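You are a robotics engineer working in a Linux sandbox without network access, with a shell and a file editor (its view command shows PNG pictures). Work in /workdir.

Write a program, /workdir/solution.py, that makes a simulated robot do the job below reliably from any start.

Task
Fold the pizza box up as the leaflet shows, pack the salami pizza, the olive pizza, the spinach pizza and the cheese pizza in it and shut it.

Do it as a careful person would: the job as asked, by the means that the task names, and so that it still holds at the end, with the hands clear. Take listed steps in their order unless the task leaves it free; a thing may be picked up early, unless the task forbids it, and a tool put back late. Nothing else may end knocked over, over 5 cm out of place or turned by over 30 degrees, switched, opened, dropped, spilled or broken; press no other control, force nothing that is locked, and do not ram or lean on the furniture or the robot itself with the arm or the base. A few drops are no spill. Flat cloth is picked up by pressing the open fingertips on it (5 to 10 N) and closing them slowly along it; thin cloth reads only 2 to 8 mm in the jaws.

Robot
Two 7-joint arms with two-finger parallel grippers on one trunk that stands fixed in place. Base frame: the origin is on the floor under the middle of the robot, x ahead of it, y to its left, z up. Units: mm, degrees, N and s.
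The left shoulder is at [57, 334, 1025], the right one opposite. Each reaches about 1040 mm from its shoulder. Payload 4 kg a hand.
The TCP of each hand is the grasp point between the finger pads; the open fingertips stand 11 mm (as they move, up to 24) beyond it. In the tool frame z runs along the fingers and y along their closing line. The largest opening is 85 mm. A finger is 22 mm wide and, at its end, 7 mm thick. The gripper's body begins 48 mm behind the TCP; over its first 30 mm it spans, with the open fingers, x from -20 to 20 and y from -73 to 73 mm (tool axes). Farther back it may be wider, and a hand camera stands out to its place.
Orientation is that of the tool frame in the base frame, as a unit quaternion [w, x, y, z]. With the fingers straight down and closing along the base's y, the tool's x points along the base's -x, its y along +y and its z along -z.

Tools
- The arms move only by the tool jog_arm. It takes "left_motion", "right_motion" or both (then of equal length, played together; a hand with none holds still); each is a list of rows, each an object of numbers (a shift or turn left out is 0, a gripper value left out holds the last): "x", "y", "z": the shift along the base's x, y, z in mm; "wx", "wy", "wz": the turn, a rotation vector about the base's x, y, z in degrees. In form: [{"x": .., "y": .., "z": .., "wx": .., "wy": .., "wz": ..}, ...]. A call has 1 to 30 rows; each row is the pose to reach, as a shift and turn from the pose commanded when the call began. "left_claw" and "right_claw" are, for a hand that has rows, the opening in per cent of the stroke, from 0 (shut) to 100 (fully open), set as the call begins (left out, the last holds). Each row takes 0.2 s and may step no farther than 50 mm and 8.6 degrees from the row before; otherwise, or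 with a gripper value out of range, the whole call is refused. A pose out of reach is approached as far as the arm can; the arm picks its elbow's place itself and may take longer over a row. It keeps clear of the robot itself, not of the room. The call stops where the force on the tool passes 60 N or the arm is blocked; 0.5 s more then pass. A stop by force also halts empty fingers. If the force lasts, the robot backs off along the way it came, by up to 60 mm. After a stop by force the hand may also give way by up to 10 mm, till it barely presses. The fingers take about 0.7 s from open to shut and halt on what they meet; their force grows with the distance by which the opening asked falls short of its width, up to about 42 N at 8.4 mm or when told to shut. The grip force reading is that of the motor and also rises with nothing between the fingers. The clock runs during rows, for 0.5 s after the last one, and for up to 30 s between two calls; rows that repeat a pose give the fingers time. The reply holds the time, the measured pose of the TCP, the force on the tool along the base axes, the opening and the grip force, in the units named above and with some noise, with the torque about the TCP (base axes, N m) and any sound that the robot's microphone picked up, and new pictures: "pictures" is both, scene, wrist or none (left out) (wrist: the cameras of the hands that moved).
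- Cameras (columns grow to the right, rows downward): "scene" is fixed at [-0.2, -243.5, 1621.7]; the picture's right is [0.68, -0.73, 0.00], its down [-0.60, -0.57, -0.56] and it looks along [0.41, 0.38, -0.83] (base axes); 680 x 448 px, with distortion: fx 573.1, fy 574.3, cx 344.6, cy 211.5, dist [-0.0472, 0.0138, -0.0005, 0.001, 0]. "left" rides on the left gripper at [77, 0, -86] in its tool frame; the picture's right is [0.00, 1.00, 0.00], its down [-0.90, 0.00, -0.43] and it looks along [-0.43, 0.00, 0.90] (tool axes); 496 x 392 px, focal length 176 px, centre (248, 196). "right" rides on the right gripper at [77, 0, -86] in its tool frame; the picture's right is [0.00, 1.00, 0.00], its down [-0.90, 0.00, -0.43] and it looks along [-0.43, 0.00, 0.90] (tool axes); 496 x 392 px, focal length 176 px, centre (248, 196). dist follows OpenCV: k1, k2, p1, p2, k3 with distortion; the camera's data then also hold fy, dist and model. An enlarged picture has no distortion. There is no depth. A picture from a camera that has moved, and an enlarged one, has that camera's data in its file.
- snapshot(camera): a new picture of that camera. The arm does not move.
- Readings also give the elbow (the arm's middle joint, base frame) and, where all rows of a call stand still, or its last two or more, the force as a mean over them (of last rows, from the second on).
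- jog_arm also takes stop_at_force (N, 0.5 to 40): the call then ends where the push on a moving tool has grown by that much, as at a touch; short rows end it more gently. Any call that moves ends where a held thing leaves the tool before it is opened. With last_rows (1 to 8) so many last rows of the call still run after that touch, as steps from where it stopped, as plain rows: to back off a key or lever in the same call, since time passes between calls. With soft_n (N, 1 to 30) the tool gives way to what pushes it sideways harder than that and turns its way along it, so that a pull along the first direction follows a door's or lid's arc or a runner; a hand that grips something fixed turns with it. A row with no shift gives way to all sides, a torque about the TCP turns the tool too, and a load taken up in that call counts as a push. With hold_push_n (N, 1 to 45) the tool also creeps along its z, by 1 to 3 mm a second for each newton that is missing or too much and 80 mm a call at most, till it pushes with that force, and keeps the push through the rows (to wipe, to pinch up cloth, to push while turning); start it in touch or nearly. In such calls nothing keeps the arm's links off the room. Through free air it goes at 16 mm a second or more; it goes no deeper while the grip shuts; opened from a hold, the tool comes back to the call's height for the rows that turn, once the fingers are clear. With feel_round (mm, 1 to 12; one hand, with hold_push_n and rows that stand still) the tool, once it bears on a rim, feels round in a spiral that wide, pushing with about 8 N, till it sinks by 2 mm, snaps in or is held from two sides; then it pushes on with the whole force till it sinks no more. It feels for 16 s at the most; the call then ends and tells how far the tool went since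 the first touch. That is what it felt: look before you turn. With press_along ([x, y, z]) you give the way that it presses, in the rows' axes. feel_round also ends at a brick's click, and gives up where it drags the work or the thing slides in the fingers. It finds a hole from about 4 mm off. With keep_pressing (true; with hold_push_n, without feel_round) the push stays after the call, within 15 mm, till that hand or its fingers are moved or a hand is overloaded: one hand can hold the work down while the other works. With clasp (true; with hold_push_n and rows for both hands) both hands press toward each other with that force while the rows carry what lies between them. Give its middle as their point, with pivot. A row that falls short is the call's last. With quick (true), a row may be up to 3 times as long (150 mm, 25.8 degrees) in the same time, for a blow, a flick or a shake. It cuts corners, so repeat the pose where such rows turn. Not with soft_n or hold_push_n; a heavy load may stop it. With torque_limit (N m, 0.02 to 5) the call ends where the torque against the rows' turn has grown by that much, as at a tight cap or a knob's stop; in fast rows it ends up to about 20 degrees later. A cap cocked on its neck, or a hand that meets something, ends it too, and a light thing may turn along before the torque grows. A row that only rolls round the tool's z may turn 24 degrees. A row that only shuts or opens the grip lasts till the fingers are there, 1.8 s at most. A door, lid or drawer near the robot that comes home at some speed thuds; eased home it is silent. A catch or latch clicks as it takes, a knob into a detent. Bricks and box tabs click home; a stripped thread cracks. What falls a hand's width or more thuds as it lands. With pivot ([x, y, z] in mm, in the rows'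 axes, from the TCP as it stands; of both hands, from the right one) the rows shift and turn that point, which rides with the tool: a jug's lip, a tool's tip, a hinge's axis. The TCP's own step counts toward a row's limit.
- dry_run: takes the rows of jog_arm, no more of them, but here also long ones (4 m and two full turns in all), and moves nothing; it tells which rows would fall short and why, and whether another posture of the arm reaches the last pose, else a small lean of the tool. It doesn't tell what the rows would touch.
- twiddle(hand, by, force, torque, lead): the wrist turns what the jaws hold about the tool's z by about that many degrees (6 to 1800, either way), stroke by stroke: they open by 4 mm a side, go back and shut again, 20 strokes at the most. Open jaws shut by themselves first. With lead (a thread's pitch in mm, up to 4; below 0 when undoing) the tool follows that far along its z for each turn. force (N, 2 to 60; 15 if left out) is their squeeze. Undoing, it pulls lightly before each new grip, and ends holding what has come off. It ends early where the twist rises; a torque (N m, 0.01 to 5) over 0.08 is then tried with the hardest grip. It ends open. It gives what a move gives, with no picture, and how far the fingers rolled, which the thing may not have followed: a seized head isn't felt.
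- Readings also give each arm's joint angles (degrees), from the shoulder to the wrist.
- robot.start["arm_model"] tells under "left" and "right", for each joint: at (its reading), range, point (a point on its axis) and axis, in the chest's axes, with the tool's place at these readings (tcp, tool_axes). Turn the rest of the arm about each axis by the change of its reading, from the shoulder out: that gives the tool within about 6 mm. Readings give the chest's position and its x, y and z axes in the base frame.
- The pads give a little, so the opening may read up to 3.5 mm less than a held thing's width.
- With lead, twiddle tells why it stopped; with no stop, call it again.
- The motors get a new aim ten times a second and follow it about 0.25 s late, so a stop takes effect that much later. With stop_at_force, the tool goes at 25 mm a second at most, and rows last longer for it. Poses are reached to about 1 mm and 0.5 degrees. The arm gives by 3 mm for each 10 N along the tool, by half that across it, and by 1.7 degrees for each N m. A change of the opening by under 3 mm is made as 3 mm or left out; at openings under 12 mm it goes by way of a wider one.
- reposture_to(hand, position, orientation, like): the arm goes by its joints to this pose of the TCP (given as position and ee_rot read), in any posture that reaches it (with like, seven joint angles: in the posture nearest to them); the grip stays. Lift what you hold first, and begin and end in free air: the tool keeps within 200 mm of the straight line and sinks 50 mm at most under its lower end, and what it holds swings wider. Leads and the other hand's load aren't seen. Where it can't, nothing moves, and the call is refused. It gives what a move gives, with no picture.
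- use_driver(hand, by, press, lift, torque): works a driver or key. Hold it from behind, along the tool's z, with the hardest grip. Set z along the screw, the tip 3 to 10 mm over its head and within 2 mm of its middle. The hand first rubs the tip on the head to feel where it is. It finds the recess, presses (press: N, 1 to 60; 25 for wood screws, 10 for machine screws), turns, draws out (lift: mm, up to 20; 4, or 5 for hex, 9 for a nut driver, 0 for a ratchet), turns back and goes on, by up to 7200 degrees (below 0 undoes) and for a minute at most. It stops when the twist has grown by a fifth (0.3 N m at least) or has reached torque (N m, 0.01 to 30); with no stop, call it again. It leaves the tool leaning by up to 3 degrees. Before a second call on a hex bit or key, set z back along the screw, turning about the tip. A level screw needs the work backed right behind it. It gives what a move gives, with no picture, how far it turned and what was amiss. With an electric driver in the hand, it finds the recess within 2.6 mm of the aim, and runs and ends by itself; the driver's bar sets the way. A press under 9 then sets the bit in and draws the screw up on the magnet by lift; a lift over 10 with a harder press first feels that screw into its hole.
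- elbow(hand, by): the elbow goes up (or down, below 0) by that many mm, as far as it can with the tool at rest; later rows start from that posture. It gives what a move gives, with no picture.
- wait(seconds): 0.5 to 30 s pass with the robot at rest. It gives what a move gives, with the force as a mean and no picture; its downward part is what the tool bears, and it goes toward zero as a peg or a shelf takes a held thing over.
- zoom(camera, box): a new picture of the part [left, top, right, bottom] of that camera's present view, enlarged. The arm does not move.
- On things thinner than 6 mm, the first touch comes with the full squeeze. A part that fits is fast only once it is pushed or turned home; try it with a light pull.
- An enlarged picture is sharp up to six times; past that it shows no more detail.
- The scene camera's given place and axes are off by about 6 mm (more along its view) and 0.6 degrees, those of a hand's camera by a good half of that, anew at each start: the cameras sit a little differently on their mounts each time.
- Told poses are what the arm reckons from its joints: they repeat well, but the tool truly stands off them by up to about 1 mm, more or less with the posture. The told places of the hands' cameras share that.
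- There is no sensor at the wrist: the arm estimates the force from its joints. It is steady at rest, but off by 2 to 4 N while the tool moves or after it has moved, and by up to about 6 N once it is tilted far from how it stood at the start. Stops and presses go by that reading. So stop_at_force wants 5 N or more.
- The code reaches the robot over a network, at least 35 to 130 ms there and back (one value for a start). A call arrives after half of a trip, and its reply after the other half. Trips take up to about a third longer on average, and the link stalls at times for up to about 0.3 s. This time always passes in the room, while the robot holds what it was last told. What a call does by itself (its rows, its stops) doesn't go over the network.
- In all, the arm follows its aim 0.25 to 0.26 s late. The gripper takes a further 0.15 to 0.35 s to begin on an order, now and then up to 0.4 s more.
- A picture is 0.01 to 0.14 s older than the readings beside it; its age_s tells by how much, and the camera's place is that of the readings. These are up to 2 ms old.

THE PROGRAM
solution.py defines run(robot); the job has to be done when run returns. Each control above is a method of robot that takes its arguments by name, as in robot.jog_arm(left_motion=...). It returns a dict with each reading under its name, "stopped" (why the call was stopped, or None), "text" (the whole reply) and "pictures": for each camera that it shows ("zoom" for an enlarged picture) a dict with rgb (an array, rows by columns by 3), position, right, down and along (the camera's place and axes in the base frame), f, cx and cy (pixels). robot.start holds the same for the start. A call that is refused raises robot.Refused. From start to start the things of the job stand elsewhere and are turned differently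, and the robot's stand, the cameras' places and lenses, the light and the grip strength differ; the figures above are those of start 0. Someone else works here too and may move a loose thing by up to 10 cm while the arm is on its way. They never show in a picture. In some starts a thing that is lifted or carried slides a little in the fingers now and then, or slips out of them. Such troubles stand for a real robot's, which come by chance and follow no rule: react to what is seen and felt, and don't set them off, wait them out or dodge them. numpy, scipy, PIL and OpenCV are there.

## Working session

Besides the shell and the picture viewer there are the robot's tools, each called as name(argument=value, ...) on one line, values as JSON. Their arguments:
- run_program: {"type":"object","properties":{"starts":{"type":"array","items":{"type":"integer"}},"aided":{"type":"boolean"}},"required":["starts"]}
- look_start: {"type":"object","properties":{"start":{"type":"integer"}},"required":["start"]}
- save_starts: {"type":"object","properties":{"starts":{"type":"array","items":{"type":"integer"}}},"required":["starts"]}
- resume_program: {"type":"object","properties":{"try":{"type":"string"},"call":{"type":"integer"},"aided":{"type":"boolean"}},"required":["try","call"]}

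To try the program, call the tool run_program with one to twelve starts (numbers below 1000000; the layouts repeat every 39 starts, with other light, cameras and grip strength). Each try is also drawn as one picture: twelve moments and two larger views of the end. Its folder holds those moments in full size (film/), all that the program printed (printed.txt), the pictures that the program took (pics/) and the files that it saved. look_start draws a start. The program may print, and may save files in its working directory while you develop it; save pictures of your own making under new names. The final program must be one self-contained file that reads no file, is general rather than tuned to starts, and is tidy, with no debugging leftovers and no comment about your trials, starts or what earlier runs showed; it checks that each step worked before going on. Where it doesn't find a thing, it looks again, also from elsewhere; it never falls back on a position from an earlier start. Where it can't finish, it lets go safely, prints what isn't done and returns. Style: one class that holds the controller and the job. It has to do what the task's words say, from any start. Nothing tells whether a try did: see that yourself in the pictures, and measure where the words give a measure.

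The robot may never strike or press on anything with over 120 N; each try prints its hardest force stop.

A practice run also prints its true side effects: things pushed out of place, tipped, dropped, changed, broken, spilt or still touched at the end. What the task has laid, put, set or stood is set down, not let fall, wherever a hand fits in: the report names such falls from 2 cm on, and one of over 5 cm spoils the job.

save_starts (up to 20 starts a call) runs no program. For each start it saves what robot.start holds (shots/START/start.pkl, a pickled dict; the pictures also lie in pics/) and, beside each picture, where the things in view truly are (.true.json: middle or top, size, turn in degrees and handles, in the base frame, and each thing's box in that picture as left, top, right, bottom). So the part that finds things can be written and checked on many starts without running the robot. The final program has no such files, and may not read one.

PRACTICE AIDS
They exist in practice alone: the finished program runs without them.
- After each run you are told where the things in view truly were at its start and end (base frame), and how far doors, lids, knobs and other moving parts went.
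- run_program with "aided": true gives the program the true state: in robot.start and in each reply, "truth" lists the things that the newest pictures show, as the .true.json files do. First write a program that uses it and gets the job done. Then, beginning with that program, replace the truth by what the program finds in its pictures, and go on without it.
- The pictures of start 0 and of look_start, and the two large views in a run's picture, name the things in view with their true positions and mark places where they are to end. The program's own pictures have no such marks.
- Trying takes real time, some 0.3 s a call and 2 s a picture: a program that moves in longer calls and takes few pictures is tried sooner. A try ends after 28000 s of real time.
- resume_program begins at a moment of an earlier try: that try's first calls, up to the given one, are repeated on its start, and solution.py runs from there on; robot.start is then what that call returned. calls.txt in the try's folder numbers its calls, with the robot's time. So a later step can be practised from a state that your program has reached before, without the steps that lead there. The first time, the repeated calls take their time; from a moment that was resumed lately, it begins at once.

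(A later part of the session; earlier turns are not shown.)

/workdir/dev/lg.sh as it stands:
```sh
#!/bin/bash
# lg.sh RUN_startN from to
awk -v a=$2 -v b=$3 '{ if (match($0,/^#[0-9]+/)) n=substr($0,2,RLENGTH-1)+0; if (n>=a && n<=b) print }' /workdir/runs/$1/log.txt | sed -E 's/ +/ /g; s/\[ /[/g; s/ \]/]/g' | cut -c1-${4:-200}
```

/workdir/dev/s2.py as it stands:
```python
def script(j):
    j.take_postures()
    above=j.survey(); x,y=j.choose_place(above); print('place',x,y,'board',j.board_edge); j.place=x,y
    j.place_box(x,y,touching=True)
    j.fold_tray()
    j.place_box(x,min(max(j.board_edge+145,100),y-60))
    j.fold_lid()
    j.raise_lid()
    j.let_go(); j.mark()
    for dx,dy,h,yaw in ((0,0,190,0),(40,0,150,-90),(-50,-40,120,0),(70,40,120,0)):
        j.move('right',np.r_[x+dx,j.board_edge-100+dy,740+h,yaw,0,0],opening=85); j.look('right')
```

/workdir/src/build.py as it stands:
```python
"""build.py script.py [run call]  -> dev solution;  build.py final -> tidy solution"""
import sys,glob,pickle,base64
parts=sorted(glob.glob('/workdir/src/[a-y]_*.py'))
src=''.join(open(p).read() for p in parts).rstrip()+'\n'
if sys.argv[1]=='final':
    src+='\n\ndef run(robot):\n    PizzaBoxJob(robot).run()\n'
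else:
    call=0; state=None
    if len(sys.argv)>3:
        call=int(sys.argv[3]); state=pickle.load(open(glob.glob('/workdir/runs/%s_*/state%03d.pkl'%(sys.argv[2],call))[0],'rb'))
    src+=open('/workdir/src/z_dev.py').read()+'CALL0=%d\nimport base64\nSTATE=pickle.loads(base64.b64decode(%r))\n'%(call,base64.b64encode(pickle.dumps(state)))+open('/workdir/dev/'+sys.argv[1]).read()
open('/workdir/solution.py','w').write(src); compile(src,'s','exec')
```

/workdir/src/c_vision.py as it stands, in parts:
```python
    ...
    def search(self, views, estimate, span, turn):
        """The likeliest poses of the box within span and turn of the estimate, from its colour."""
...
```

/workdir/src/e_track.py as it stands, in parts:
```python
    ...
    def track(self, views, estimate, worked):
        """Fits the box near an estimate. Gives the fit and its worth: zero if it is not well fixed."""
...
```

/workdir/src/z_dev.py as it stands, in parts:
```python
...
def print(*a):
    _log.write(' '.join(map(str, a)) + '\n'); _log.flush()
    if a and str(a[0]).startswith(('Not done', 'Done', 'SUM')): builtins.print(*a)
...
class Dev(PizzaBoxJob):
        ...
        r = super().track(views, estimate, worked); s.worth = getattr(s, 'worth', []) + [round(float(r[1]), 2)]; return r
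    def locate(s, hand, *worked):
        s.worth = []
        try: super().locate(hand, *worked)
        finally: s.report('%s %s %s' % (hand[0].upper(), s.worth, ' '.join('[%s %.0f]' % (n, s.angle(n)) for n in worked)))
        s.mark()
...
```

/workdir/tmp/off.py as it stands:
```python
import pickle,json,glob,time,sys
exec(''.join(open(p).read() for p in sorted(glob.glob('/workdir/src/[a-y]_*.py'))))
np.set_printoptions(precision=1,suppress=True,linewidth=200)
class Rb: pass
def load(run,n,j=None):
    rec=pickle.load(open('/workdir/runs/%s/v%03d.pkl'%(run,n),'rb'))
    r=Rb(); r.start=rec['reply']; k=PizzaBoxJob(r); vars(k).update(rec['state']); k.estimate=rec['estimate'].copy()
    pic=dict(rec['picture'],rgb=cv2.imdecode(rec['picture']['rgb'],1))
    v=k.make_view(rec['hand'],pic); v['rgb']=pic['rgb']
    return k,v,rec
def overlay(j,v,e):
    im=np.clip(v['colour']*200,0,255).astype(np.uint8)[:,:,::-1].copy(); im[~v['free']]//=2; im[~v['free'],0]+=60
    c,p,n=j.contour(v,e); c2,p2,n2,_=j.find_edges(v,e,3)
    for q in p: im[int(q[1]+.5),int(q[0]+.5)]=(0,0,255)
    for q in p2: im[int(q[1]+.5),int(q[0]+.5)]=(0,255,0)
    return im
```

run_program(starts=[9,35,7,30], aided=true)

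```text
start 9: the program ran to its end; ended at 76 s after 32 calls; force stops 0; side effects: pizza box is still touched; picture: runs/040_start9/film.png
truly, at the start (base frame, mm): pizza box middle [477.0, 306.0, 741.0], turned -10.0 degrees; salami pizza middle [442.0, -78.0, 760.0], turned -99.0 degrees; pizza box inside top [477.0, 308.0, 743.0], turned -10.0 degrees; olive pizza middle [451.0, 6.0, 760.0], turned -97.0 degrees; spinach pizza middle [556.0, -90.0, 760.0], turned -95.0 degrees; cheese pizza middle [564.0, -6.0, 760.0], turned -93.0 degrees; pizza box back wall middle [498.0, 425.0, 741.0], turned to -0.0 degrees (shut 90.0, open 0.0); pizza box right side middle [591.0, 286.0, 741.0], turned to 0.0 degrees (shut 90.0, open 0.0); pizza box right back ear middle [611.0, 405.0, 741.0], turned to 0.0 degrees (shut 90.0, open 0.0); pizza box left side middle [363.0, 326.0, 741.0], turned to 0.0 degrees (shut 90.0, open 0.0); pizza box left back ear middle [384.0, 444.0, 741.0], turned to 0.0 degrees (shut 90.0, open 0.0); pizza box front wall middle [456.0, 187.0, 741.0], turned to -0.0 degrees (shut 90.0, open 0.0); leaflet middle [793.0, 305.0, 873.0], turned -86.0 degrees; pizza box right front ear middle [570.0, 166.0, 741.0], turned to -0.0 degrees (shut 90.0, open 0.0); pizza box lid middle [517.0, 539.0, 741.0], turned to 0.0 degrees (shut 90.0, open 0.0); pizza box wall top middle [452.0, 160.0, 741.0], turned to -0.0 degrees (shut 90.0, open 0.0)
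truly, at the end (base frame, mm): pizza box middle [487.0, 331.0, 741.0], turned -2.0 degrees; salami pizza middle [442.0, -78.0, 760.0], turned -99.0 degrees; pizza box inside top [487.0, 333.0, 743.0], turned -2.0 degrees; olive pizza middle [451.0, 6.0, 760.0], turned -97.0 degrees; spinach pizza middle [556.0, -90.0, 760.0], turned -95.0 degrees; cheese pizza middle [564.0, -6.0, 760.0], turned -93.0 degrees; pizza box back wall middle [491.0, 452.0, 741.0], turned to 0.0 degrees (shut 90.0, open 0.0); pizza box right side middle [603.0, 328.0, 742.0], turned to 0.0 degrees (shut 90.0, open 0.0); pizza box left side middle [371.0, 334.0, 742.0], turned to 0.0 degrees (shut 90.0, open 0.0); pizza box right back ear middle [606.0, 448.0, 742.0], turned to 0.0 degrees (shut 90.0, open 0.0); pizza box front wall middle [484.0, 210.0, 742.0], turned to 0.0 degrees (shut 90.0, open 0.0); pizza box left back ear middle [375.0, 455.0, 742.0], turned to 0.0 degrees (shut 90.0, open 0.0); pizza box left front ear middle [368.0, 212.0, 742.0], turned to 0.0 degrees (shut 90.0, open 0.0); pizza box wall top middle [483.0, 183.0, 742.0], turned to -0.0 degrees (shut 90.0, open 0.0); pizza box right front ear middle [599.0, 205.0, 742.0], turned to 0.0 degrees (shut 90.0, open 0.0); pizza box inner wall middle [482.0, 156.0, 742.0], turned to 0.0 degrees (shut 90.0, open 0.0)
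truly, parts that move: pizza box back wall turns from 90 (shut) to 0 (open) degrees: -0 at the start, -0 to -0 on the way, 0 at the end; pizza box right side turns from 90 (shut) to 0 (open) degrees: 0 at the start, 0 to 0 on the way, 0 at the end; pizza box right back ear turns from 90 (shut) to 0 (open) degrees: 0 at the start, 0 to 0 on the way, 0 at the end; pizza box left side turns from 90 (shut) to 0 (open) degrees: 0 at the start, 0 to 0 on the way, 0 at the end; pizza box left back ear turns from 90 (shut) to 0 (open) degrees: 0 at the start, 0 to 0 on the way, 0 at the end; pizza box front wall turns from 90 (shut) to 0 (open) degrees: -0 at the start, -0 to -0 on the way, 0 at the end; pizza box right front ear turns from 90 (shut) to 0 (open) degrees: -0 at the start, -0 to -0 on the way, 0 at the end; pizza box lid turns from 90 (shut) to 0 (open) degrees: 0 at the start, 0 to 0 on the way, 0 at the end
TypeError: Dev.locate() got an unexpected keyword argument 'also'

start 35: the program ran to its end; ended at 95 s after 52 calls; force stops 0; side effects: pizza box is still touched; picture: runs/040_start35/film.png
truly, at the start (base frame, mm): pizza box middle [373.0, 263.0, 741.0], turned -18.0 degrees; salami pizza middle [372.0, -69.0, 760.0], turned -100.0 degrees; pizza box inside top [374.0, 265.0, 743.0], turned -18.0 degrees; olive pizza middle [381.0, 15.0, 760.0], turned -98.0 degrees; spinach pizza middle [485.0, -82.0, 760.0], turned -96.0 degrees; cheese pizza middle [495.0, 2.0, 760.0], turned -94.0 degrees; green shaker lid middle [670.0, 0.0, 820.0], turned -90.0 degrees; oregano shaker middle [670.0, 0.0, 776.0], turned -90.0 degrees; serving board middle [433.0, -33.0, 745.0], turned -97.0 degrees; pizza box back wall middle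 [411.0, 378.0, 741.0], turned to -0.0 degrees (shut 90.0, open 0.0); pizza box right back ear middle [520.0, 341.0, 741.0], turned to 0.0 degrees (shut 90.0, open 0.0); pizza box right front ear middle [445.0, 111.0, 741.0], turned to -0.0 degrees (shut 90.0, open 0.0); pizza box right side middle [483.0, 227.0, 741.0], turned to 0.0 degrees (shut 90.0, open 0.0); pizza box left back ear middle [301.0, 413.0, 741.0], turned to 0.0 degrees (shut 90.0, open 0.0); pizza box lid middle [447.0, 488.0, 741.0], turned to 0.0 degrees (shut 90.0, open 0.0); pizza box left side middle [263.0, 299.0, 741.0], turned to 0.0 degrees (shut 90.0, open 0.0)
truly, at the end (base frame, mm): pizza box middle [390.0, 340.0, 741.0], turned -2.0 degrees; salami pizza middle [372.0, -69.0, 760.0], turned -100.0 degrees; pizza box inside top [390.0, 341.0, 743.0], turned -2.0 degrees; olive pizza middle [381.0, 15.0, 760.0], turned -98.0 degrees; spinach pizza middle [485.0, -82.0, 760.0], turned -96.0 degrees; cheese pizza middle [495.0, 2.0, 760.0], turned -94.0 degrees; pizza box back wall middle [394.0, 460.0, 741.0], turned to 0.0 degrees (shut 90.0, open 0.0); pizza box right side middle [506.0, 336.0, 742.0], turned to 0.0 degrees (shut 90.0, open 0.0); pizza box left side middle [275.0, 344.0, 742.0], turned to 0.0 degrees (shut 90.0, open 0.0); pizza box right back ear middle [510.0, 456.0, 742.0], turned to 0.0 degrees (shut 90.0, open 0.0); pizza box front wall middle [386.0, 219.0, 742.0], turned to 0.0 degrees (shut 90.0, open 0.0); pizza box left back ear middle [279.0, 464.0, 742.0], turned to 0.0 degrees (shut 90.0, open 0.0); pizza box left front ear middle [271.0, 221.0, 742.0], turned to 0.0 degrees (shut 90.0, open 0.0); pizza box wall top middle [385.0, 192.0, 742.0], turned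 to -0.0 degrees (shut 90.0, open 0.0); pizza box right front ear middle [502.0, 213.0, 742.0], turned to 0.0 degrees (shut 90.0, open 0.0); pizza box inner wall middle [384.0, 165.0, 742.0], turned to -0.0 degrees (shut 90.0, open 0.0)
truly, parts that move: pizza box back wall turns from 90 (shut) to 0 (open) degrees: -0 at the start, -0 to -0 on the way, 0 at the end; pizza box right back ear turns from 90 (shut) to 0 (open) degrees: 0 at the start, 0 to 0 on the way, 0 at the end; pizza box right front ear turns from 90 (shut) to 0 (open) degrees: -0 at the start, -0 to -0 on the way, 0 at the end; pizza box right side turns from 90 (shut) to 0 (open) degrees: 0 at the start, 0 to 0 on the way, 0 at the end; pizza box left back ear turns from 90 (shut) to 0 (open) degrees: 0 at the start, 0 to 0 on the way, 0 at the end; pizza box lid turns from 90 (shut) to 0 (open) degrees: 0 at the start, 0 to 0 on the way, -0 at the end; pizza box left side turns from 90 (shut) to 0 (open) degrees: 0 at the start, 0 to 0 on the way, 0 at the end; pizza box right lid wing turns from 90 (shut) to 0 (open) degrees: 0 at the start, 0 to 0.1 on the way, 0.1 at the end
TypeError: Dev.locate() got an unexpected keyword argument 'also'

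start 7: the program ran to its end; ended at 65 s after 32 calls; force stops 0; side effects: pizza box is still touched; picture: runs/040_start7/film.png
truly, at the start (base frame, mm): pizza box middle [351.0, 155.0, 741.0], turned 4.0 degrees; salami pizza middle [333.0, -238.0, 760.0], turned -86.0 degrees; pizza box inside top [351.0, 156.0, 743.0], turned 4.0 degrees; olive pizza middle [323.0, -154.0, 760.0], turned -84.0 degrees; spinach pizza middle [447.0, -224.0, 760.0], turned -82.0 degrees; cheese pizza middle [437.0, -141.0, 760.0], turned -80.0 degrees; pizza box front wall middle [359.0, 34.0, 741.0], turned to -0.0 degrees (shut 90.0, open 0.0); pizza box wall top middle [361.0, 7.0, 741.0], turned to -0.0 degrees (shut 90.0, open 0.0); pizza box inner wall middle [363.0, -20.0, 741.0], turned to 0.0 degrees (shut 90.0, open 0.0); pizza box right front ear middle [475.0, 40.0, 741.0], turned to -0.0 degrees (shut 90.0, open 0.0); pizza box left front ear middle [244.0, 25.0, 741.0], turned to -0.0 degrees (shut 90.0, open 0.0); green shaker lid middle [620.0, -150.0, 820.0], turned -90.0 degrees; pizza box right side middle [466.0, 163.0, 741.0], turned to 0.0 degrees (shut 90.0, open 0.0); pizza box left side middle [236.0, 147.0, 741.0], turned to 0.0 degrees (shut 90.0, open 0.0); oregano shaker middle [620.0, -150.0, 776.0], turned -90.0 degrees; serving board middle [385.0, -189.0, 745.0], turned -83.0 degrees
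truly, at the end (base frame, mm): pizza box middle [347.0, 179.0, 741.0], turned 1.0 degrees; salami pizza middle [333.0, -238.0, 760.0], turned -86.0 degrees; pizza box inside top [346.0, 180.0, 743.0], turned 1.0 degrees; olive pizza middle [323.0, -154.0, 760.0], turned -84.0 degrees; spinach pizza middle [447.0, -224.0, 760.0], turned -82.0 degrees; cheese pizza middle [437.0, -141.0, 760.0], turned -80.0 degrees; pizza box back wall middle [345.0, 299.0, 741.0], turned to 0.0 degrees (shut 90.0, open 0.0); pizza box right side middle [462.0, 180.0, 742.0], turned to 0.0 degrees (shut 90.0, open 0.0); pizza box left side middle [231.0, 177.0, 742.0], turned to 0.0 degrees (shut 90.0, open 0.0); pizza box right back ear middle [460.0, 301.0, 742.0], turned to 0.0 degrees (shut 90.0, open 0.0); pizza box front wall middle [348.0, 58.0, 742.0], turned to 0.0 degrees (shut 90.0, open 0.0); pizza box left back ear middle [229.0, 297.0, 742.0], turned to 0.0 degrees (shut 90.0, open 0.0); pizza box left front ear middle [233.0, 54.0, 742.0], turned to 0.0 degrees (shut 90.0, open 0.0); pizza box wall top middle [349.0, 30.0, 742.0], turned to 0.0 degrees (shut 90.0, open 0.0); pizza box right front ear middle [464.0, 58.0, 742.0], turned to 0.0 degrees (shut 90.0, open 0.0); pizza box inner wall middle [349.0, 4.0, 742.0], turned to 0.0 degrees (shut 90.0, open 0.0)
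truly, parts that move: pizza box front wall turns from 90 (shut) to 0 (open) degrees: -0 at the start, -0 to -0 on the way, 0 at the end; pizza box wall top turns from 90 (shut) to 0 (open) degrees: -0 at the start, -0 to -0 on the way, 0 at the end; pizza box inner wall turns from 90 (shut) to 0 (open) degrees: 0 at the start, 0 to 0 on the way, 0 at the end; pizza box right front ear turns from 90 (shut) to 0 (open) degrees: -0 at the start, -0 to -0 on the way, 0 at the end; pizza box left front ear turns from 90 (shut) to 0 (open) degrees: -0 at the start, -0 to -0 on the way, 0 at the end; pizza box right side turns from 90 (shut) to 0 (open) degrees: 0 at the start, 0 to 0 on the way, 0 at the end; pizza box left side turns from 90 (shut) to 0 (open) degrees: 0 at the start, 0 to 0 on the way, 0 at the end; pizza box back wall turns from 90 (shut) to 0 (open) degrees: -0 at the start, -0 to -0 on the way, 0 at the end
TypeError: Dev.locate() got an unexpected keyword argument 'also'

start 30: the program ran to its end; ended at 86 s after 51 calls; force stops 0; side effects: pizza box is still touched; picture: runs/040_start30/film.png
truly, at the start (base frame, mm): pizza box middle [510.0, 59.0, 741.0], turned 5.0 degrees; salami pizza middle [515.0, -274.0, 760.0], turned -91.0 degrees; pizza box inside top [510.0, 61.0, 743.0], turned 5.0 degrees; olive pizza middle [511.0, -191.0, 760.0], turned -89.0 degrees; spinach pizza middle [629.0, -270.0, 760.0], turned -87.0 degrees; cheese pizza middle [625.0, -186.0, 760.0], turned -85.0 degrees; pizza box right side middle [626.0, 69.0, 741.0], turned to 0.0 degrees (shut 90.0, open 0.0); pizza box back wall middle [500.0, 180.0, 741.0], turned to -0.0 degrees (shut 90.0, open 0.0); pizza box right back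 ear middle [615.0, 189.0, 741.0], turned to 0.0 degrees (shut 90.0, open 0.0); pizza box front wall middle [521.0, -61.0, 741.0], turned to -0.0 degrees (shut 90.0, open 0.0); pizza box left side middle [395.0, 49.0, 741.0], turned to 0.0 degrees (shut 90.0, open 0.0); pizza box right front ear middle [636.0, -53.0, 741.0], turned to -0.0 degrees (shut 90.0, open 0.0); pizza box wall top middle [523.0, -88.0, 741.0], turned to -0.0 degrees (shut 90.0, open 0.0); pizza box left back ear middle [385.0, 169.0, 741.0], turned to 0.0 degrees (shut 90.0, open 0.0); leaflet middle [796.0, 136.0, 873.0], turned -84.0 degrees; pizza box inner wall middle [526.0, -115.0, 741.0], turned to 0.0 degrees (shut 90.0, open 0.0)
truly, at the end (base frame, mm): pizza box middle [496.0, 130.0, 741.0], turned 0.0 degrees; salami pizza middle [515.0, -274.0, 760.0], turned -91.0 degrees; pizza box inside top [496.0, 132.0, 743.0], turned 0.0 degrees; olive pizza middle [511.0, -191.0, 760.0], turned -89.0 degrees; spinach pizza middle [629.0, -270.0, 760.0], turned -87.0 degrees; cheese pizza middle [625.0, -186.0, 760.0], turned -85.0 degrees; pizza box back wall middle [495.0, 251.0, 741.0], turned to 0.0 degrees (shut 90.0, open 0.0); pizza box right side middle [611.0, 130.0, 742.0], turned to 0.0 degrees (shut 90.0, open 0.0); pizza box left side middle [380.0, 129.0, 742.0], turned to 0.0 degrees (shut 90.0, open 0.0); pizza box right back ear middle [611.0, 251.0, 742.0], turned to 0.0 degrees (shut 90.0, open 0.0); pizza box front wall middle [496.0, 9.0, 742.0], turned to 0.0 degrees (shut 90.0, open 0.0); pizza box left front ear middle [381.0, 7.0, 742.0], turned to 0.0 degrees (shut 90.0, open 0.0); pizza box left back ear middle [380.0, 249.0, 742.0], turned to 0.0 degrees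 (shut 90.0, open 0.0); pizza box wall top middle [496.0, -18.0, 742.0], turned to -0.0 degrees (shut 90.0, open 0.0); pizza box right front ear middle [612.0, 8.0, 742.0], turned to 0.0 degrees (shut 90.0, open 0.0); pizza box inner wall middle [497.0, -45.0, 742.0], turned to -0.0 degrees (shut 90.0, open 0.0)
truly, parts that move: pizza box right side turns from 90 (shut) to 0 (open) degrees: 0 at the start, 0 to 0 on the way, 0 at the end; pizza box back wall turns from 90 (shut) to 0 (open) degrees: -0 at the start, -0 to -0 on the way, 0 at the end; pizza box right back ear turns from 90 (shut) to 0 (open) degrees: 0 at the start, 0 to 0 on the way, 0 at the end; pizza box front wall turns from 90 (shut) to 0 (open) degrees: -0 at the start, -0 to -0 on the way, 0 at the end; pizza box left side turns from 90 (shut) to 0 (open) degrees: 0 at the start, 0 to 0 on the way, 0 at the end; pizza box right front ear turns from 90 (shut) to 0 (open) degrees: -0 at the start, -0 to -0 on the way, 0 at the end; pizza box wall top turns from 90 (shut) to 0 (open) degrees: -0 at the start, -0 to -0 on the way, -0 at the end; pizza box left back ear turns from 90 (shut) to 0 (open) degrees: 0 at the start, 0 to 0 on the way, 0 at the end
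TypeError: Dev.locate() got an unexpected keyword argument 'also'
```

```bash
cd /workdir && sed -i 's/def locate(s, hand, \*worked):/def locate(s, hand, *worked, **k):/; s/try: super().locate(hand, \*worked)/try: super().locate(hand, *worked, **k)/' src/z_dev.py && python3 src/build.py s2.py && python3 -m pyflakes solution.py 2>/dev/null | head
```

```text
(no output)
```

run_program(starts=[9,35,7,30], aided=true)

```text
start 9: the program ran to its end; ended at 342 s after 190 calls; force stops 0; side effects: none; picture: runs/041_start9/film.png
truly, at the start (base frame, mm): pizza box middle [477.0, 306.0, 741.0], turned -10.0 degrees; salami pizza middle [442.0, -78.0, 760.0], turned -99.0 degrees; pizza box inside top [477.0, 308.0, 743.0], turned -10.0 degrees; olive pizza middle [451.0, 6.0, 760.0], turned -97.0 degrees; spinach pizza middle [556.0, -90.0, 760.0], turned -95.0 degrees; cheese pizza middle [564.0, -6.0, 760.0], turned -93.0 degrees; pizza box back wall middle [498.0, 425.0, 741.0], turned to -0.0 degrees (shut 90.0, open 0.0); pizza box right side middle [591.0, 286.0, 741.0], turned to 0.0 degrees (shut 90.0, open 0.0); pizza box right back ear middle [611.0, 405.0, 741.0], turned to 0.0 degrees (shut 90.0, open 0.0); pizza box left side middle [363.0, 326.0, 741.0], turned to 0.0 degrees (shut 90.0, open 0.0); pizza box left back ear middle [384.0, 444.0, 741.0], turned to 0.0 degrees (shut 90.0, open 0.0); pizza box front wall middle [456.0, 187.0, 741.0], turned to -0.0 degrees (shut 90.0, open 0.0); leaflet middle [793.0, 305.0, 873.0], turned -86.0 degrees; pizza box right front ear middle [570.0, 166.0, 741.0], turned to -0.0 degrees (shut 90.0, open 0.0); pizza box lid middle [517.0, 539.0, 741.0], turned to 0.0 degrees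 (shut 90.0, open 0.0); pizza box wall top middle [452.0, 160.0, 741.0], turned to -0.0 degrees (shut 90.0, open 0.0)
truly, at the end (base frame, mm): pizza box middle [500.0, 328.0, 742.0], turned -3.0 degrees; salami pizza middle [442.0, -78.0, 760.0], turned -99.0 degrees; pizza box inside top [500.0, 330.0, 743.0], turned -3.0 degrees; olive pizza middle [451.0, 6.0, 760.0], turned -97.0 degrees; spinach pizza middle [556.0, -90.0, 760.0], turned -95.0 degrees; cheese pizza middle [564.0, -6.0, 760.0], turned -93.0 degrees; pizza box wall top middle [495.0, 235.0, 790.0], turned to 88.7 degrees (shut 90.0, open 0.0); pizza box left front ear middle [433.0, 238.0, 766.0], turned to 89.6 degrees (shut 90.0, open 0.0); pizza box inner wall middle [495.0, 239.0, 766.0], turned to 90.5 degrees (shut 90.0, open 0.0); pizza box front wall middle [495.0, 232.0, 766.0], turned to 89.4 degrees (shut 90.0, open 0.0); pizza box right front ear middle [558.0, 232.0, 766.0], turned to 89.6 degrees (shut 90.0, open 0.0); pizza box right side middle [592.0, 324.0, 766.0], turned to 89.2 degrees (shut 90.0, open 0.0); pizza box left side middle [408.0, 333.0, 766.0], turned to 89.2 degrees (shut 90.0, open 0.0); pizza box right back ear middle [569.0, 417.0, 766.0], turned to 92.9 degrees (shut 90.0, open 0.0); pizza box left back ear middle [440.0, 422.0, 766.0], turned to 96.7 degrees (shut 90.0, open 0.0); pizza box back wall middle [506.0, 449.0, 742.0], turned to -0.1 degrees (shut 90.0, open 0.0)
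truly, parts that move: pizza box back wall turns from 90 (shut) to 0 (open) degrees: -0 at the start, -0.2 to -0 on the way, -0.1 at the end; pizza box right side turns from 90 (shut) to 0 (open) degrees: 0 at the start, 0 to 142.8 on the way, 89.2 at the end; pizza box right back ear turns from 90 (shut) to 0 (open) degrees: 0 at the start, -18.9 to 172 on the way, 92.9 at the end; pizza box left side turns from 90 (shut) to 0 (open) degrees: 0 at the start, 0 to 145.3 on the way, 89.2 at the end; pizza box left back ear turns from 90 (shut) to 0 (open) degrees: 0 at the start, -25.6 to 172 on the way, 96.7 at the end; pizza box front wall turns from 90 (shut) to 0 (open) degrees: -0 at the start, -0 to 90.6 on the way, 89.4 at the end; pizza box right front ear turns from 90 (shut) to 0 (open) degrees: -0 at the start, -18.9 to 172 on the way, 89.6 at the end; pizza box lid turns from 90 (shut) to 0 (open) degrees: 0 at the start, 0 to 0.4 on the way, 0 at the end
RuntimeError: a stance was out of reach

start 35: the program ran to its end; ended at 652 s after 380 calls; force stops 0; side effects: none; picture: runs/041_start35/film.png
truly, at the start (base frame, mm): pizza box middle [373.0, 263.0, 741.0], turned -18.0 degrees; salami pizza middle [372.0, -69.0, 760.0], turned -100.0 degrees; pizza box inside top [374.0, 265.0, 743.0], turned -18.0 degrees; olive pizza middle [381.0, 15.0, 760.0], turned -98.0 degrees; spinach pizza middle [485.0, -82.0, 760.0], turned -96.0 degrees; cheese pizza middle [495.0, 2.0, 760.0], turned -94.0 degrees; green shaker lid middle [670.0, 0.0, 820.0], turned -90.0 degrees; oregano shaker middle [670.0, 0.0, 776.0], turned -90.0 degrees; serving board middle [433.0, -33.0, 745.0], turned -97.0 degrees; pizza box back wall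 middle [411.0, 378.0, 741.0], turned to -0.0 degrees (shut 90.0, open 0.0); pizza box right back ear middle [520.0, 341.0, 741.0], turned to 0.0 degrees (shut 90.0, open 0.0); pizza box right front ear middle [445.0, 111.0, 741.0], turned to -0.0 degrees (shut 90.0, open 0.0); pizza box right side middle [483.0, 227.0, 741.0], turned to 0.0 degrees (shut 90.0, open 0.0); pizza box left back ear middle [301.0, 413.0, 741.0], turned to 0.0 degrees (shut 90.0, open 0.0); pizza box lid middle [447.0, 488.0, 741.0], turned to 0.0 degrees (shut 90.0, open 0.0); pizza box left side middle [263.0, 299.0, 741.0], turned to 0.0 degrees (shut 90.0, open 0.0)
truly, at the end (base frame, mm): pizza box middle [408.0, 211.0, 741.0], turned 3.0 degrees; salami pizza middle [372.0, -69.0, 760.0], turned -100.0 degrees; pizza box inside top [408.0, 213.0, 743.0], turned 3.0 degrees; olive pizza middle [381.0, 15.0, 760.0], turned -98.0 degrees; spinach pizza middle [485.0, -82.0, 760.0], turned -96.0 degrees; cheese pizza middle [495.0, 2.0, 760.0], turned -94.0 degrees; serving board middle [433.0, -33.0, 745.0], turned -97.0 degrees; pizza box lid flap middle [395.0, 485.0, 906.0], turned to 55.7 degrees (shut 90.0, open 0.0); pizza box wall top middle [412.0, 118.0, 790.0], turned to 88.0 degrees (shut 90.0, open 0.0); pizza box front wall middle [412.0, 114.0, 766.0], turned to 89.4 degrees (shut 90.0, open 0.0); pizza box left lid wing middle [316.0, 403.0, 846.0], turned to 102.6 degrees (shut 90.0, open 0.0); pizza box inner wall middle [412.0, 121.0, 766.0], turned to 91.1 degrees (shut 90.0, open 0.0); pizza box lid middle [398.0, 416.0, 830.0], turned to -0.4 degrees (shut 90.0, open 0.0); pizza box right lid wing middle [483.0, 410.0, 846.0], turned to 97.2 degrees (shut 90.0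, open 0.0); green shaker lid middle [670.0, 0.0, 820.0], turned -90.0 degrees; oregano shaker middle [670.0, 0.0, 776.0], turned -90.0 degrees
truly, parts that move: pizza box back wall turns from 90 (shut) to 0 (open) degrees: -0 at the start, -0.1 to 39.3 on the way, 39.3 at the end; pizza box right back ear turns from 90 (shut) to 0 (open) degrees: 0 at the start, -18 to 171.5 on the way, 93.2 at the end; pizza box right front ear turns from 90 (shut) to 0 (open) degrees: -0 at the start, -18.1 to 172 on the way, 89.6 at the end; pizza box right side turns from 90 (shut) to 0 (open) degrees: 0 at the start, 0 to 142.5 on the way, 89.2 at the end; pizza box left back ear turns from 90 (shut) to 0 (open) degrees: 0 at the start, -21.5 to 172 on the way, 93 at the end; pizza box lid turns from 90 (shut) to 0 (open) degrees: 0 at the start, -1.1 to 12.3 on the way, -0.4 at the end; pizza box left side turns from 90 (shut) to 0 (open) degrees: 0 at the start, 0 to 143.8 on the way, 89.2 at the end; pizza box right lid wing turns from 90 (shut) to 0 (open) degrees: 0 at the start, 0 to 165.2 on the way, 97.2 at the end

start 7: the program ran to its end; ended at 569 s after 337 calls; force stops 0; side effects: none; picture: runs/041_start7/film.png
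truly, at the start (base frame, mm): pizza box middle [351.0, 155.0, 741.0], turned 4.0 degrees; salami pizza middle [333.0, -238.0, 760.0], turned -86.0 degrees; pizza box inside top [351.0, 156.0, 743.0], turned 4.0 degrees; olive pizza middle [323.0, -154.0, 760.0], turned -84.0 degrees; spinach pizza middle [447.0, -224.0, 760.0], turned -82.0 degrees; cheese pizza middle [437.0, -141.0, 760.0], turned -80.0 degrees; pizza box front wall middle [359.0, 34.0, 741.0], turned to -0.0 degrees (shut 90.0, open 0.0); pizza box wall top middle [361.0, 7.0, 741.0], turned to -0.0 degrees (shut 90.0, open 0.0); pizza box inner wall middle [363.0, -20.0, 741.0], turned to 0.0 degrees (shut 90.0, open 0.0); pizza box right front ear middle [475.0, 40.0, 741.0], turned to -0.0 degrees (shut 90.0, open 0.0); pizza box left front ear middle [244.0, 25.0, 741.0], turned to -0.0 degrees (shut 90.0, open 0.0); green shaker lid middle [620.0, -150.0, 820.0], turned -90.0 degrees; pizza box right side middle [466.0, 163.0, 741.0], turned to 0.0 degrees (shut 90.0, open 0.0); pizza box left side middle [236.0, 147.0, 741.0], turned to 0.0 degrees (shut 90.0, open 0.0); oregano shaker middle [620.0, -150.0, 776.0], turned -90.0 degrees; serving board middle [385.0, -189.0, 745.0], turned -83.0 degrees
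truly, at the end (base frame, mm): pizza box middle [358.0, 101.0, 741.0], turned -1.0 degrees; salami pizza middle [333.0, -238.0, 760.0], turned -86.0 degrees; pizza box inside top [358.0, 103.0, 743.0], turned -1.0 degrees; olive pizza middle [323.0, -154.0, 760.0], turned -84.0 degrees; spinach pizza middle [447.0, -224.0, 760.0], turned -82.0 degrees; cheese pizza middle [437.0, -141.0, 760.0], turned -80.0 degrees; serving board middle [385.0, -189.0, 745.0], turned -83.0 degrees; pizza box lid flap middle [362.0, 373.0, 909.0], turned to 55.4 degrees (shut 90.0, open 0.0); pizza box left lid wing middle [277.0, 297.0, 847.0], turned to 102.3 degrees (shut 90.0, open 0.0); pizza box lid middle [361.0, 305.0, 831.0], turned to 0.6 degrees (shut 90.0, open 0.0); pizza box right lid wing middle [445.0, 294.0, 847.0], turned to 96.2 degrees (shut 90.0, open 0.0); pizza box wall top middle [356.0, 8.0, 790.0], turned to 89.4 degrees (shut 90.0, open 0.0); pizza box front wall middle [356.0, 4.0, 766.0], turned to 89.4 degrees (shut 90.0, open 0.0); green shaker lid middle [620.0, -150.0, 820.0], turned -90.0 degrees; pizza box inner wall middle [356.0, 12.0, 766.0], turned to 89.7 degrees (shut 90.0, open 0.0); oregano shaker middle [620.0, -150.0, 776.0], turned -90.0 degrees
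truly, parts that move: pizza box front wall turns from 90 (shut) to 0 (open) degrees: -0 at the start, -0 to 90.5 on the way, 89.4 at the end; pizza box wall top turns from 90 (shut) to 0 (open) degrees: -0 at the start, -0 to 90.5 on the way, 89.4 at the end; pizza box inner wall turns from 90 (shut) to 0 (open) degrees: 0 at the start, 0 to 123.6 on the way, 89.7 at the end; pizza box right front ear turns from 90 (shut) to 0 (open) degrees: -0 at the start, -15 to 171.5 on the way, 89.6 at the end; pizza box left front ear turns from 90 (shut) to 0 (open) degrees: -0 at the start, -25.2 to 172 on the way, 89.6 at the end; pizza box right side turns from 90 (shut) to 0 (open) degrees: 0 at the start, 0 to 141.7 on the way, 89.2 at the end; pizza box left side turns from 90 (shut) to 0 (open) degrees: 0 at the start, 0 to 145.1 on the way, 89.2 at the end; pizza box back wall turns from 90 (shut) to 0 (open) degrees: -0 at the start, -1.4 to 39.3 on the way, 39.3 at the end

start 30: the program ran to its end; ended at 603 s after 358 calls; force stops 0; side effects: none; picture: runs/041_start30/film.png
truly, at the start (base frame, mm): pizza box middle [510.0, 59.0, 741.0], turned 5.0 degrees; salami pizza middle [515.0, -274.0, 760.0], turned -91.0 degrees; pizza box inside top [510.0, 61.0, 743.0], turned 5.0 degrees; olive pizza middle [511.0, -191.0, 760.0], turned -89.0 degrees; spinach pizza middle [629.0, -270.0, 760.0], turned -87.0 degrees; cheese pizza middle [625.0, -186.0, 760.0], turned -85.0 degrees; pizza box right side middle [626.0, 69.0, 741.0], turned to 0.0 degrees (shut 90.0, open 0.0); pizza box back wall middle [500.0, 180.0, 741.0], turned to -0.0 degrees (shut 90.0, open 0.0); pizza box right back ear middle [615.0, 189.0, 741.0],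 turned to 0.0 degrees (shut 90.0, open 0.0); pizza box front wall middle [521.0, -61.0, 741.0], turned to -0.0 degrees (shut 90.0, open 0.0); pizza box left side middle [395.0, 49.0, 741.0], turned to 0.0 degrees (shut 90.0, open 0.0); pizza box right front ear middle [636.0, -53.0, 741.0], turned to -0.0 degrees (shut 90.0, open 0.0); pizza box wall top middle [523.0, -88.0, 741.0], turned to -0.0 degrees (shut 90.0, open 0.0); pizza box left back ear middle [385.0, 169.0, 741.0], turned to 0.0 degrees (shut 90.0, open 0.0); leaflet middle [796.0, 136.0, 873.0], turned -84.0 degrees; pizza box inner wall middle [526.0, -115.0, 741.0], turned to 0.0 degrees (shut 90.0, open 0.0)
truly, at the end (base frame, mm): pizza box middle [509.0, 77.0, 741.0], turned 0.0 degrees; salami pizza middle [515.0, -274.0, 760.0], turned -91.0 degrees; pizza box inside top [509.0, 78.0, 743.0], turned 0.0 degrees; olive pizza middle [511.0, -191.0, 760.0], turned -89.0 degrees; spinach pizza middle [629.0, -270.0, 760.0], turned -87.0 degrees; cheese pizza middle [625.0, -186.0, 760.0], turned -85.0 degrees; serving board middle [570.0, -230.0, 745.0], turned -88.0 degrees; pizza box lid flap middle [511.0, 351.0, 907.0], turned to 55.9 degrees (shut 90.0, open 0.0); pizza box left lid wing middle [427.0, 273.0, 846.0], turned to 102.6 degrees (shut 90.0, open 0.0); pizza box lid middle [510.0, 282.0, 830.0], turned to -0.4 degrees (shut 90.0, open 0.0); pizza box right lid wing middle [595.0, 272.0, 846.0], turned to 97.3 degrees (shut 90.0, open 0.0); green shaker lid middle [770.0, -200.0, 820.0], turned -90.0 degrees; pizza box wall top middle [508.0, -17.0, 790.0], turned to 89.3 degrees (shut 90.0, open 0.0); pizza box front wall middle [508.0, -20.0, 766.0], turned to 89.4 degrees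 (shut 90.0, open 0.0); oregano shaker middle [770.0, -200.0, 776.0], turned -90.0 degrees; pizza box inner wall middle [508.0, -13.0, 766.0], turned to 89.9 degrees (shut 90.0, open 0.0)
truly, parts that move: pizza box right side turns from 90 (shut) to 0 (open) degrees: 0 at the start, 0 to 141.3 on the way, 89.2 at the end; pizza box back wall turns from 90 (shut) to 0 (open) degrees: -0 at the start, -1.3 to 39.4 on the way, 39.4 at the end; pizza box right back ear turns from 90 (shut) to 0 (open) degrees: 0 at the start, -14.2 to 172 on the way, 93.3 at the end; pizza box front wall turns from 90 (shut) to 0 (open) degrees: -0 at the start, -0 to 90.5 on the way, 89.4 at the end; pizza box left side turns from 90 (shut) to 0 (open) degrees: 0 at the start, 0 to 146.5 on the way, 89.2 at the end; pizza box right front ear turns from 90 (shut) to 0 (open) degrees: -0 at the start, -14.2 to 172 on the way, 89.6 at the end; pizza box wall top turns from 90 (shut) to 0 (open) degrees: -0 at the start, -0.1 to 90.9 on the way, 89.3 at the end; pizza box left back ear turns from 90 (shut) to 0 (open) degrees: 0 at the start, -27.9 to 172 on the way, 95.6 at the end
```

```bash
cd /workdir; tail -n 14 runs/041_start9/log.txt | cut -c1-330; cat > dev/sum.py <<'E'
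import sys,re,glob
for d in sorted(glob.glob('/workdir/runs/%s_*'%sys.argv[1])):
    L=open(d+'/log.txt').read().split('\n'); out=[]; last=None; mx=0; low=1
    for l in L:
        m=re.match(r'#(\d+) (\d+)s (\w+)',l)
        if m and m.group(3) not in('hold','let_go','lift_off','hover','touch_down') and m.group(3)!=last: out.append('%s%s'%(m.group(3)[:6],m.group(1)))
        if m: last=m.group(3)
        m=re.match(r'\s+E#(\d+) [LR] \[([^\]]*)\] (\[([a-z ]+) (-?\d+)\])?.*err \[([^\]]*)\](.*)',l)
        if m:
            e=[abs(float(x)) for x in m.group(6).split()]; w=[float(x) for x in m.group(2).split(',')]
            if m.group(3):
                t=re.search(m.group(4)+r' -?\d+\((-?\d+)\)',m.group(7)); out.append('<%s%s>'%(m.group(5),'/'+t.group(1) if t else ''))
            if max(e[0],e[1])>2.5 or len(w)>1: out.append('!E%s(%.1f,%s)'%(m.group(1),max(e[:2]),w))
    print(d[-11:],' '.join(out))
E
python3 dev/sum.py 041
```

```text
  File "solution.py", line 812, in fold_tray
    self.latch_front()
    ~~~~~~~~~~~~~~~~^^
  File "solution.py", line 794, in latch_front
    self.move("right", *[self.at(-45, -93.3, 6, 0)] * 3, self.at(-45, -93.3, 110, 0), opening=34)
    ~~~~~~~~~^^^^^^^^^^^^^^^^^^^^^^^^^^^^^^^^^^^^^^^^^^^^^^^^^^^^^^^^^^^^^^^^^^^^^^^^^^^^^^^^^^^^
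  File "solution.py", line 202, in move
    return self.move_both({hand: way}, None if opening is None else {hand: opening}, **options)
           ~~~~~~~~~~~~~~^^^^^^^^^^^^^^^^^^^^^^^^^^^^^^^^^^^^^^^^^^^^^^^^^^^^^^^^^^^^^^^^^^^^^^
  File "solution.py", line 193, in move_both
    raise RuntimeError("a stance was out of reach")
RuntimeError: a stance was out of reach

real time 674.1029939651489 cpu 10.783733063
041_start30 take_p1 find_b6 survey10 slide22 slide32 fold45 <1> lift_e48 fold57 <22> bend_o60 fold68 <87> fold82 <-0> lift_e85 fold94 <24/21> bend_o97 fold105 <84> <-1> tuck_e111 <95> <-0/-12> tuck_e129 <95> <0/-12> !E138(0.8,[0.58, 0.58, 0.58, 0.58]) tuck_e139 <-3> tuck_e146 <94> <-1> tuck_e156 <96> <3/0> lift_e175 <36/33> roll_f184 latch_191 <90> slide208 fold221 <-0> lift_e224 fold233 <25/23> bend_o236 fold244 <101> fold250 <-0> lift_e253 fold262 <24> bend_o265 fold271 <57> fold285 <3/0> lift_e288 fold297 <23/21> bend_o300 fold308 <100/103> raise_322 <-0> raise_332 <11> !E334(2.6,[0.96]) raise_342 <40/12> script347
041_start35 take_p1 find_b6 survey10 slide22 slide32 slide42 fold55 <2/0> lift_e58 fold67 <20/18> bend_o70 fold78 <86> fold92 <-0> lift_e95 fold104 <17> bend_o107 fold115 <85> <-6> tuck_e121 <95> <-8> tuck_e131 <95> <-7> tuck_e149 <95> <-5> tuck_e159 <95> <3/0> lift_e176 <35/31> roll_f185 latch_191 <90> slide208 fold220 <-0> lift_e223 fold232 <4> lift_e235 fold244 <24> bend_o247 fold255 <100> fold261 <-1> lift_e264 fold273 <22> bend_o276 fold282 <57> fold296 <1> lift_e299 fold308 <16/12> bend_o311 fold319 <17/13> bend_o322 fold330 <121/103> raise_344 <1> raise_354 <12> raise_364 <39/12> script369
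/041_start7 take_p1 find_b6 survey10 slide22 fold35 <-0> lift_e38 fold47 <20> bend_o50 fold58 <87> fold72 <-0> lift_e75 fold84 <22> bend_o87 fold95 <84> <-1> tuck_e101 <95> <-11> tuck_e119 <95> <0/-11> !E128(0.1,[0.58, 0.58, 0.58, 0.58]) tuck_e129 <95/92> <1> tuck_e139 <95> <5/0> lift_e156 <33/26> roll_f165 latch_171 <90> slide188 fold200 <0> lift_e203 fold212 <21> bend_o215 fold223 <113/96> fold229 <0> lift_e232 fold241 <24> bend_o244 fold250 <56> fold264 <-0> !E266(0.1,[0.58, 0.58, 0.59, 0.58]) lift_e267 fold276 <23> !E278(0.1,[0.62, 0.62, 0.62, 0.62]) bend_o279 fold287 <121/102> !E295(4.7,[0.61, 0.61, 0.62, 0.62]) raise_301 <2/0> raise_311 <12/10> raise_321 <40/10> script326
/041_start9 take_p1 find_b6 survey10 slide22 slide32 fold45 <1> lift_e48 fold57 <22> bend_o60 fold68 <86> fold82 <-1> lift_e85 fold94 <23> bend_o97 fold105 <85> !E107(1.5,[0.64, 0.0, 0.63, 0.0]) <-7> tuck_e111 <95> <-11> tuck_e121 <95/97> <-0/-11> tuck_e140 <95> <-3/-6> tuck_e151 <95/93> <3/0> lift_e168 <35/31> roll_f177 latch_184
```

```bash
cd /workdir && dev/lg.sh 041_start9 176 191 330 | grep -v Trace | head -32; cat > tmp/t2.py <<'E'
exec(open('/workdir/tmp/off.py').read())
ims=[]
for run,n in (('041_start7',128),('041_start7',266),('041_start7',295),('041_start9',107),('041_start30',138),('041_start30',334)):
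    j,v,rec=load(run,n); r=j.track([v],j.estimate,[]); ims.append(overlay(j,v,r[0]))
cv2.imwrite('/workdir/tmp/a.png',np.vstack([np.hstack(ims[:3]),np.hstack(ims[3:])]))
E
python3 tmp/t2.py
```

```text
#177 313s roll_front R [-44.9 -240.8 58.9 -0.4 -0.1 0.2] F[-0.1 -0.4 -1.7] o42.5 g0 
#178 319s roll_front R [-43.4 -83.6 27.3 -0.4 0.3 3.9] F[1. 1.4 6.1] o42.8 g1 
 T: Nfront_ear=93 wall_top=15 inner_wall=113 front_wall=91 Fside=83 Ffront_ear=91
#179 322s roll_front R [-42.7 -84.9 16.2 -0.1 0.4 0.6] F[-2.1 -3. 12.9] o27.6 g7 
 T: Nfront_ear=90 inner_wall=117 wall_top=34 front_wall=90 Fside=86 Ffront_ear=90
#180 323s roll_front R [-42.8 -90.3 9. -0.3 0.6 0.6] F[0.9 1.6 3.6] o16.4 g8 
 T: inner_wall=123 wall_top=46 Fside=87 Nside=87
#181 325s let_go L [-1.3 18.9 35.9 269.9 0. -30.2] F[2.2 0.7 -1.2] o19.2 g0 stopped in row 3 (left hand): LEFT
 T: inner_wall=122 wall_top=49
#182 326s let_go L [-0.8 25.5 123.3 269.9 0.3 -29.7] F[1.1 1.8 -0.3] o19.2 g0 
#184 329s latch_front L [60. -91.7 62.5 269.8 -20. 0.1] F[0.6 0.2 -0.4] o0.0 g26 
#185 331s latch_front L [60.1 -91.5 53.4 270. -20.2 0.1] F[-5.2 1.1 24.4] o0.0 g26 
 T: inner_wall=103 wall_top=71 Nside=88 Fside=88
#186 334s latch_front L [60.2 -91.5 53.1 269.8 -20.3 -0.1] F[-9.5 0.9 44.8] o0.0 g26 
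#187 336s latch_front R [-43.5 -93.1 8.5 -0.5 0.7 0.] F[-0.5 -1.2 -2.1] o9.3 g29 
 T: inner_wall=106 wall_top=74
#188 338s latch_front R [-44.2 -92.1 9.3 0.1 0.3 0.4] F[-1.1 1.4 -0.8] o13.3 g0 heard: click, click
 T: inner_wall=90 wall_top=90
#189 339s latch_front L [59.1 -50.5 108.3 269.9 -20. 0.] F[1. -0.4 -0.8] o0.0 g26 
 T: wall_top=89
#190 342s latch_front R [-43.9 -92.6 89.4 -0.4 0.3 0.3] F[0.4 0.3 -0.5] o34.4 g0 right hand out of reach, approached as far as the arm can: row 6 (row 6: the arm would meet the other arm; short by 23.0 mm and 0.0 degrees)
 File "solution.py", line 939, in run
 try: script(job)
 ~~~~~~^^^^^
 File "solution.py", line 949, in script
 j.fold_tray()
 ~~~~~~~~~~~^^
 File "solution.py", line 812, in fold_tray
 self.latch_front()
 ~~~~~~~~~~~~~~~~^^
 File "solution.py", line 794, in latch_front
 self.move("right", *[self.at(-45, -93.3, 6, 0)] * 3, self.at(-45, -93.3, 110, 0), opening=34)
```

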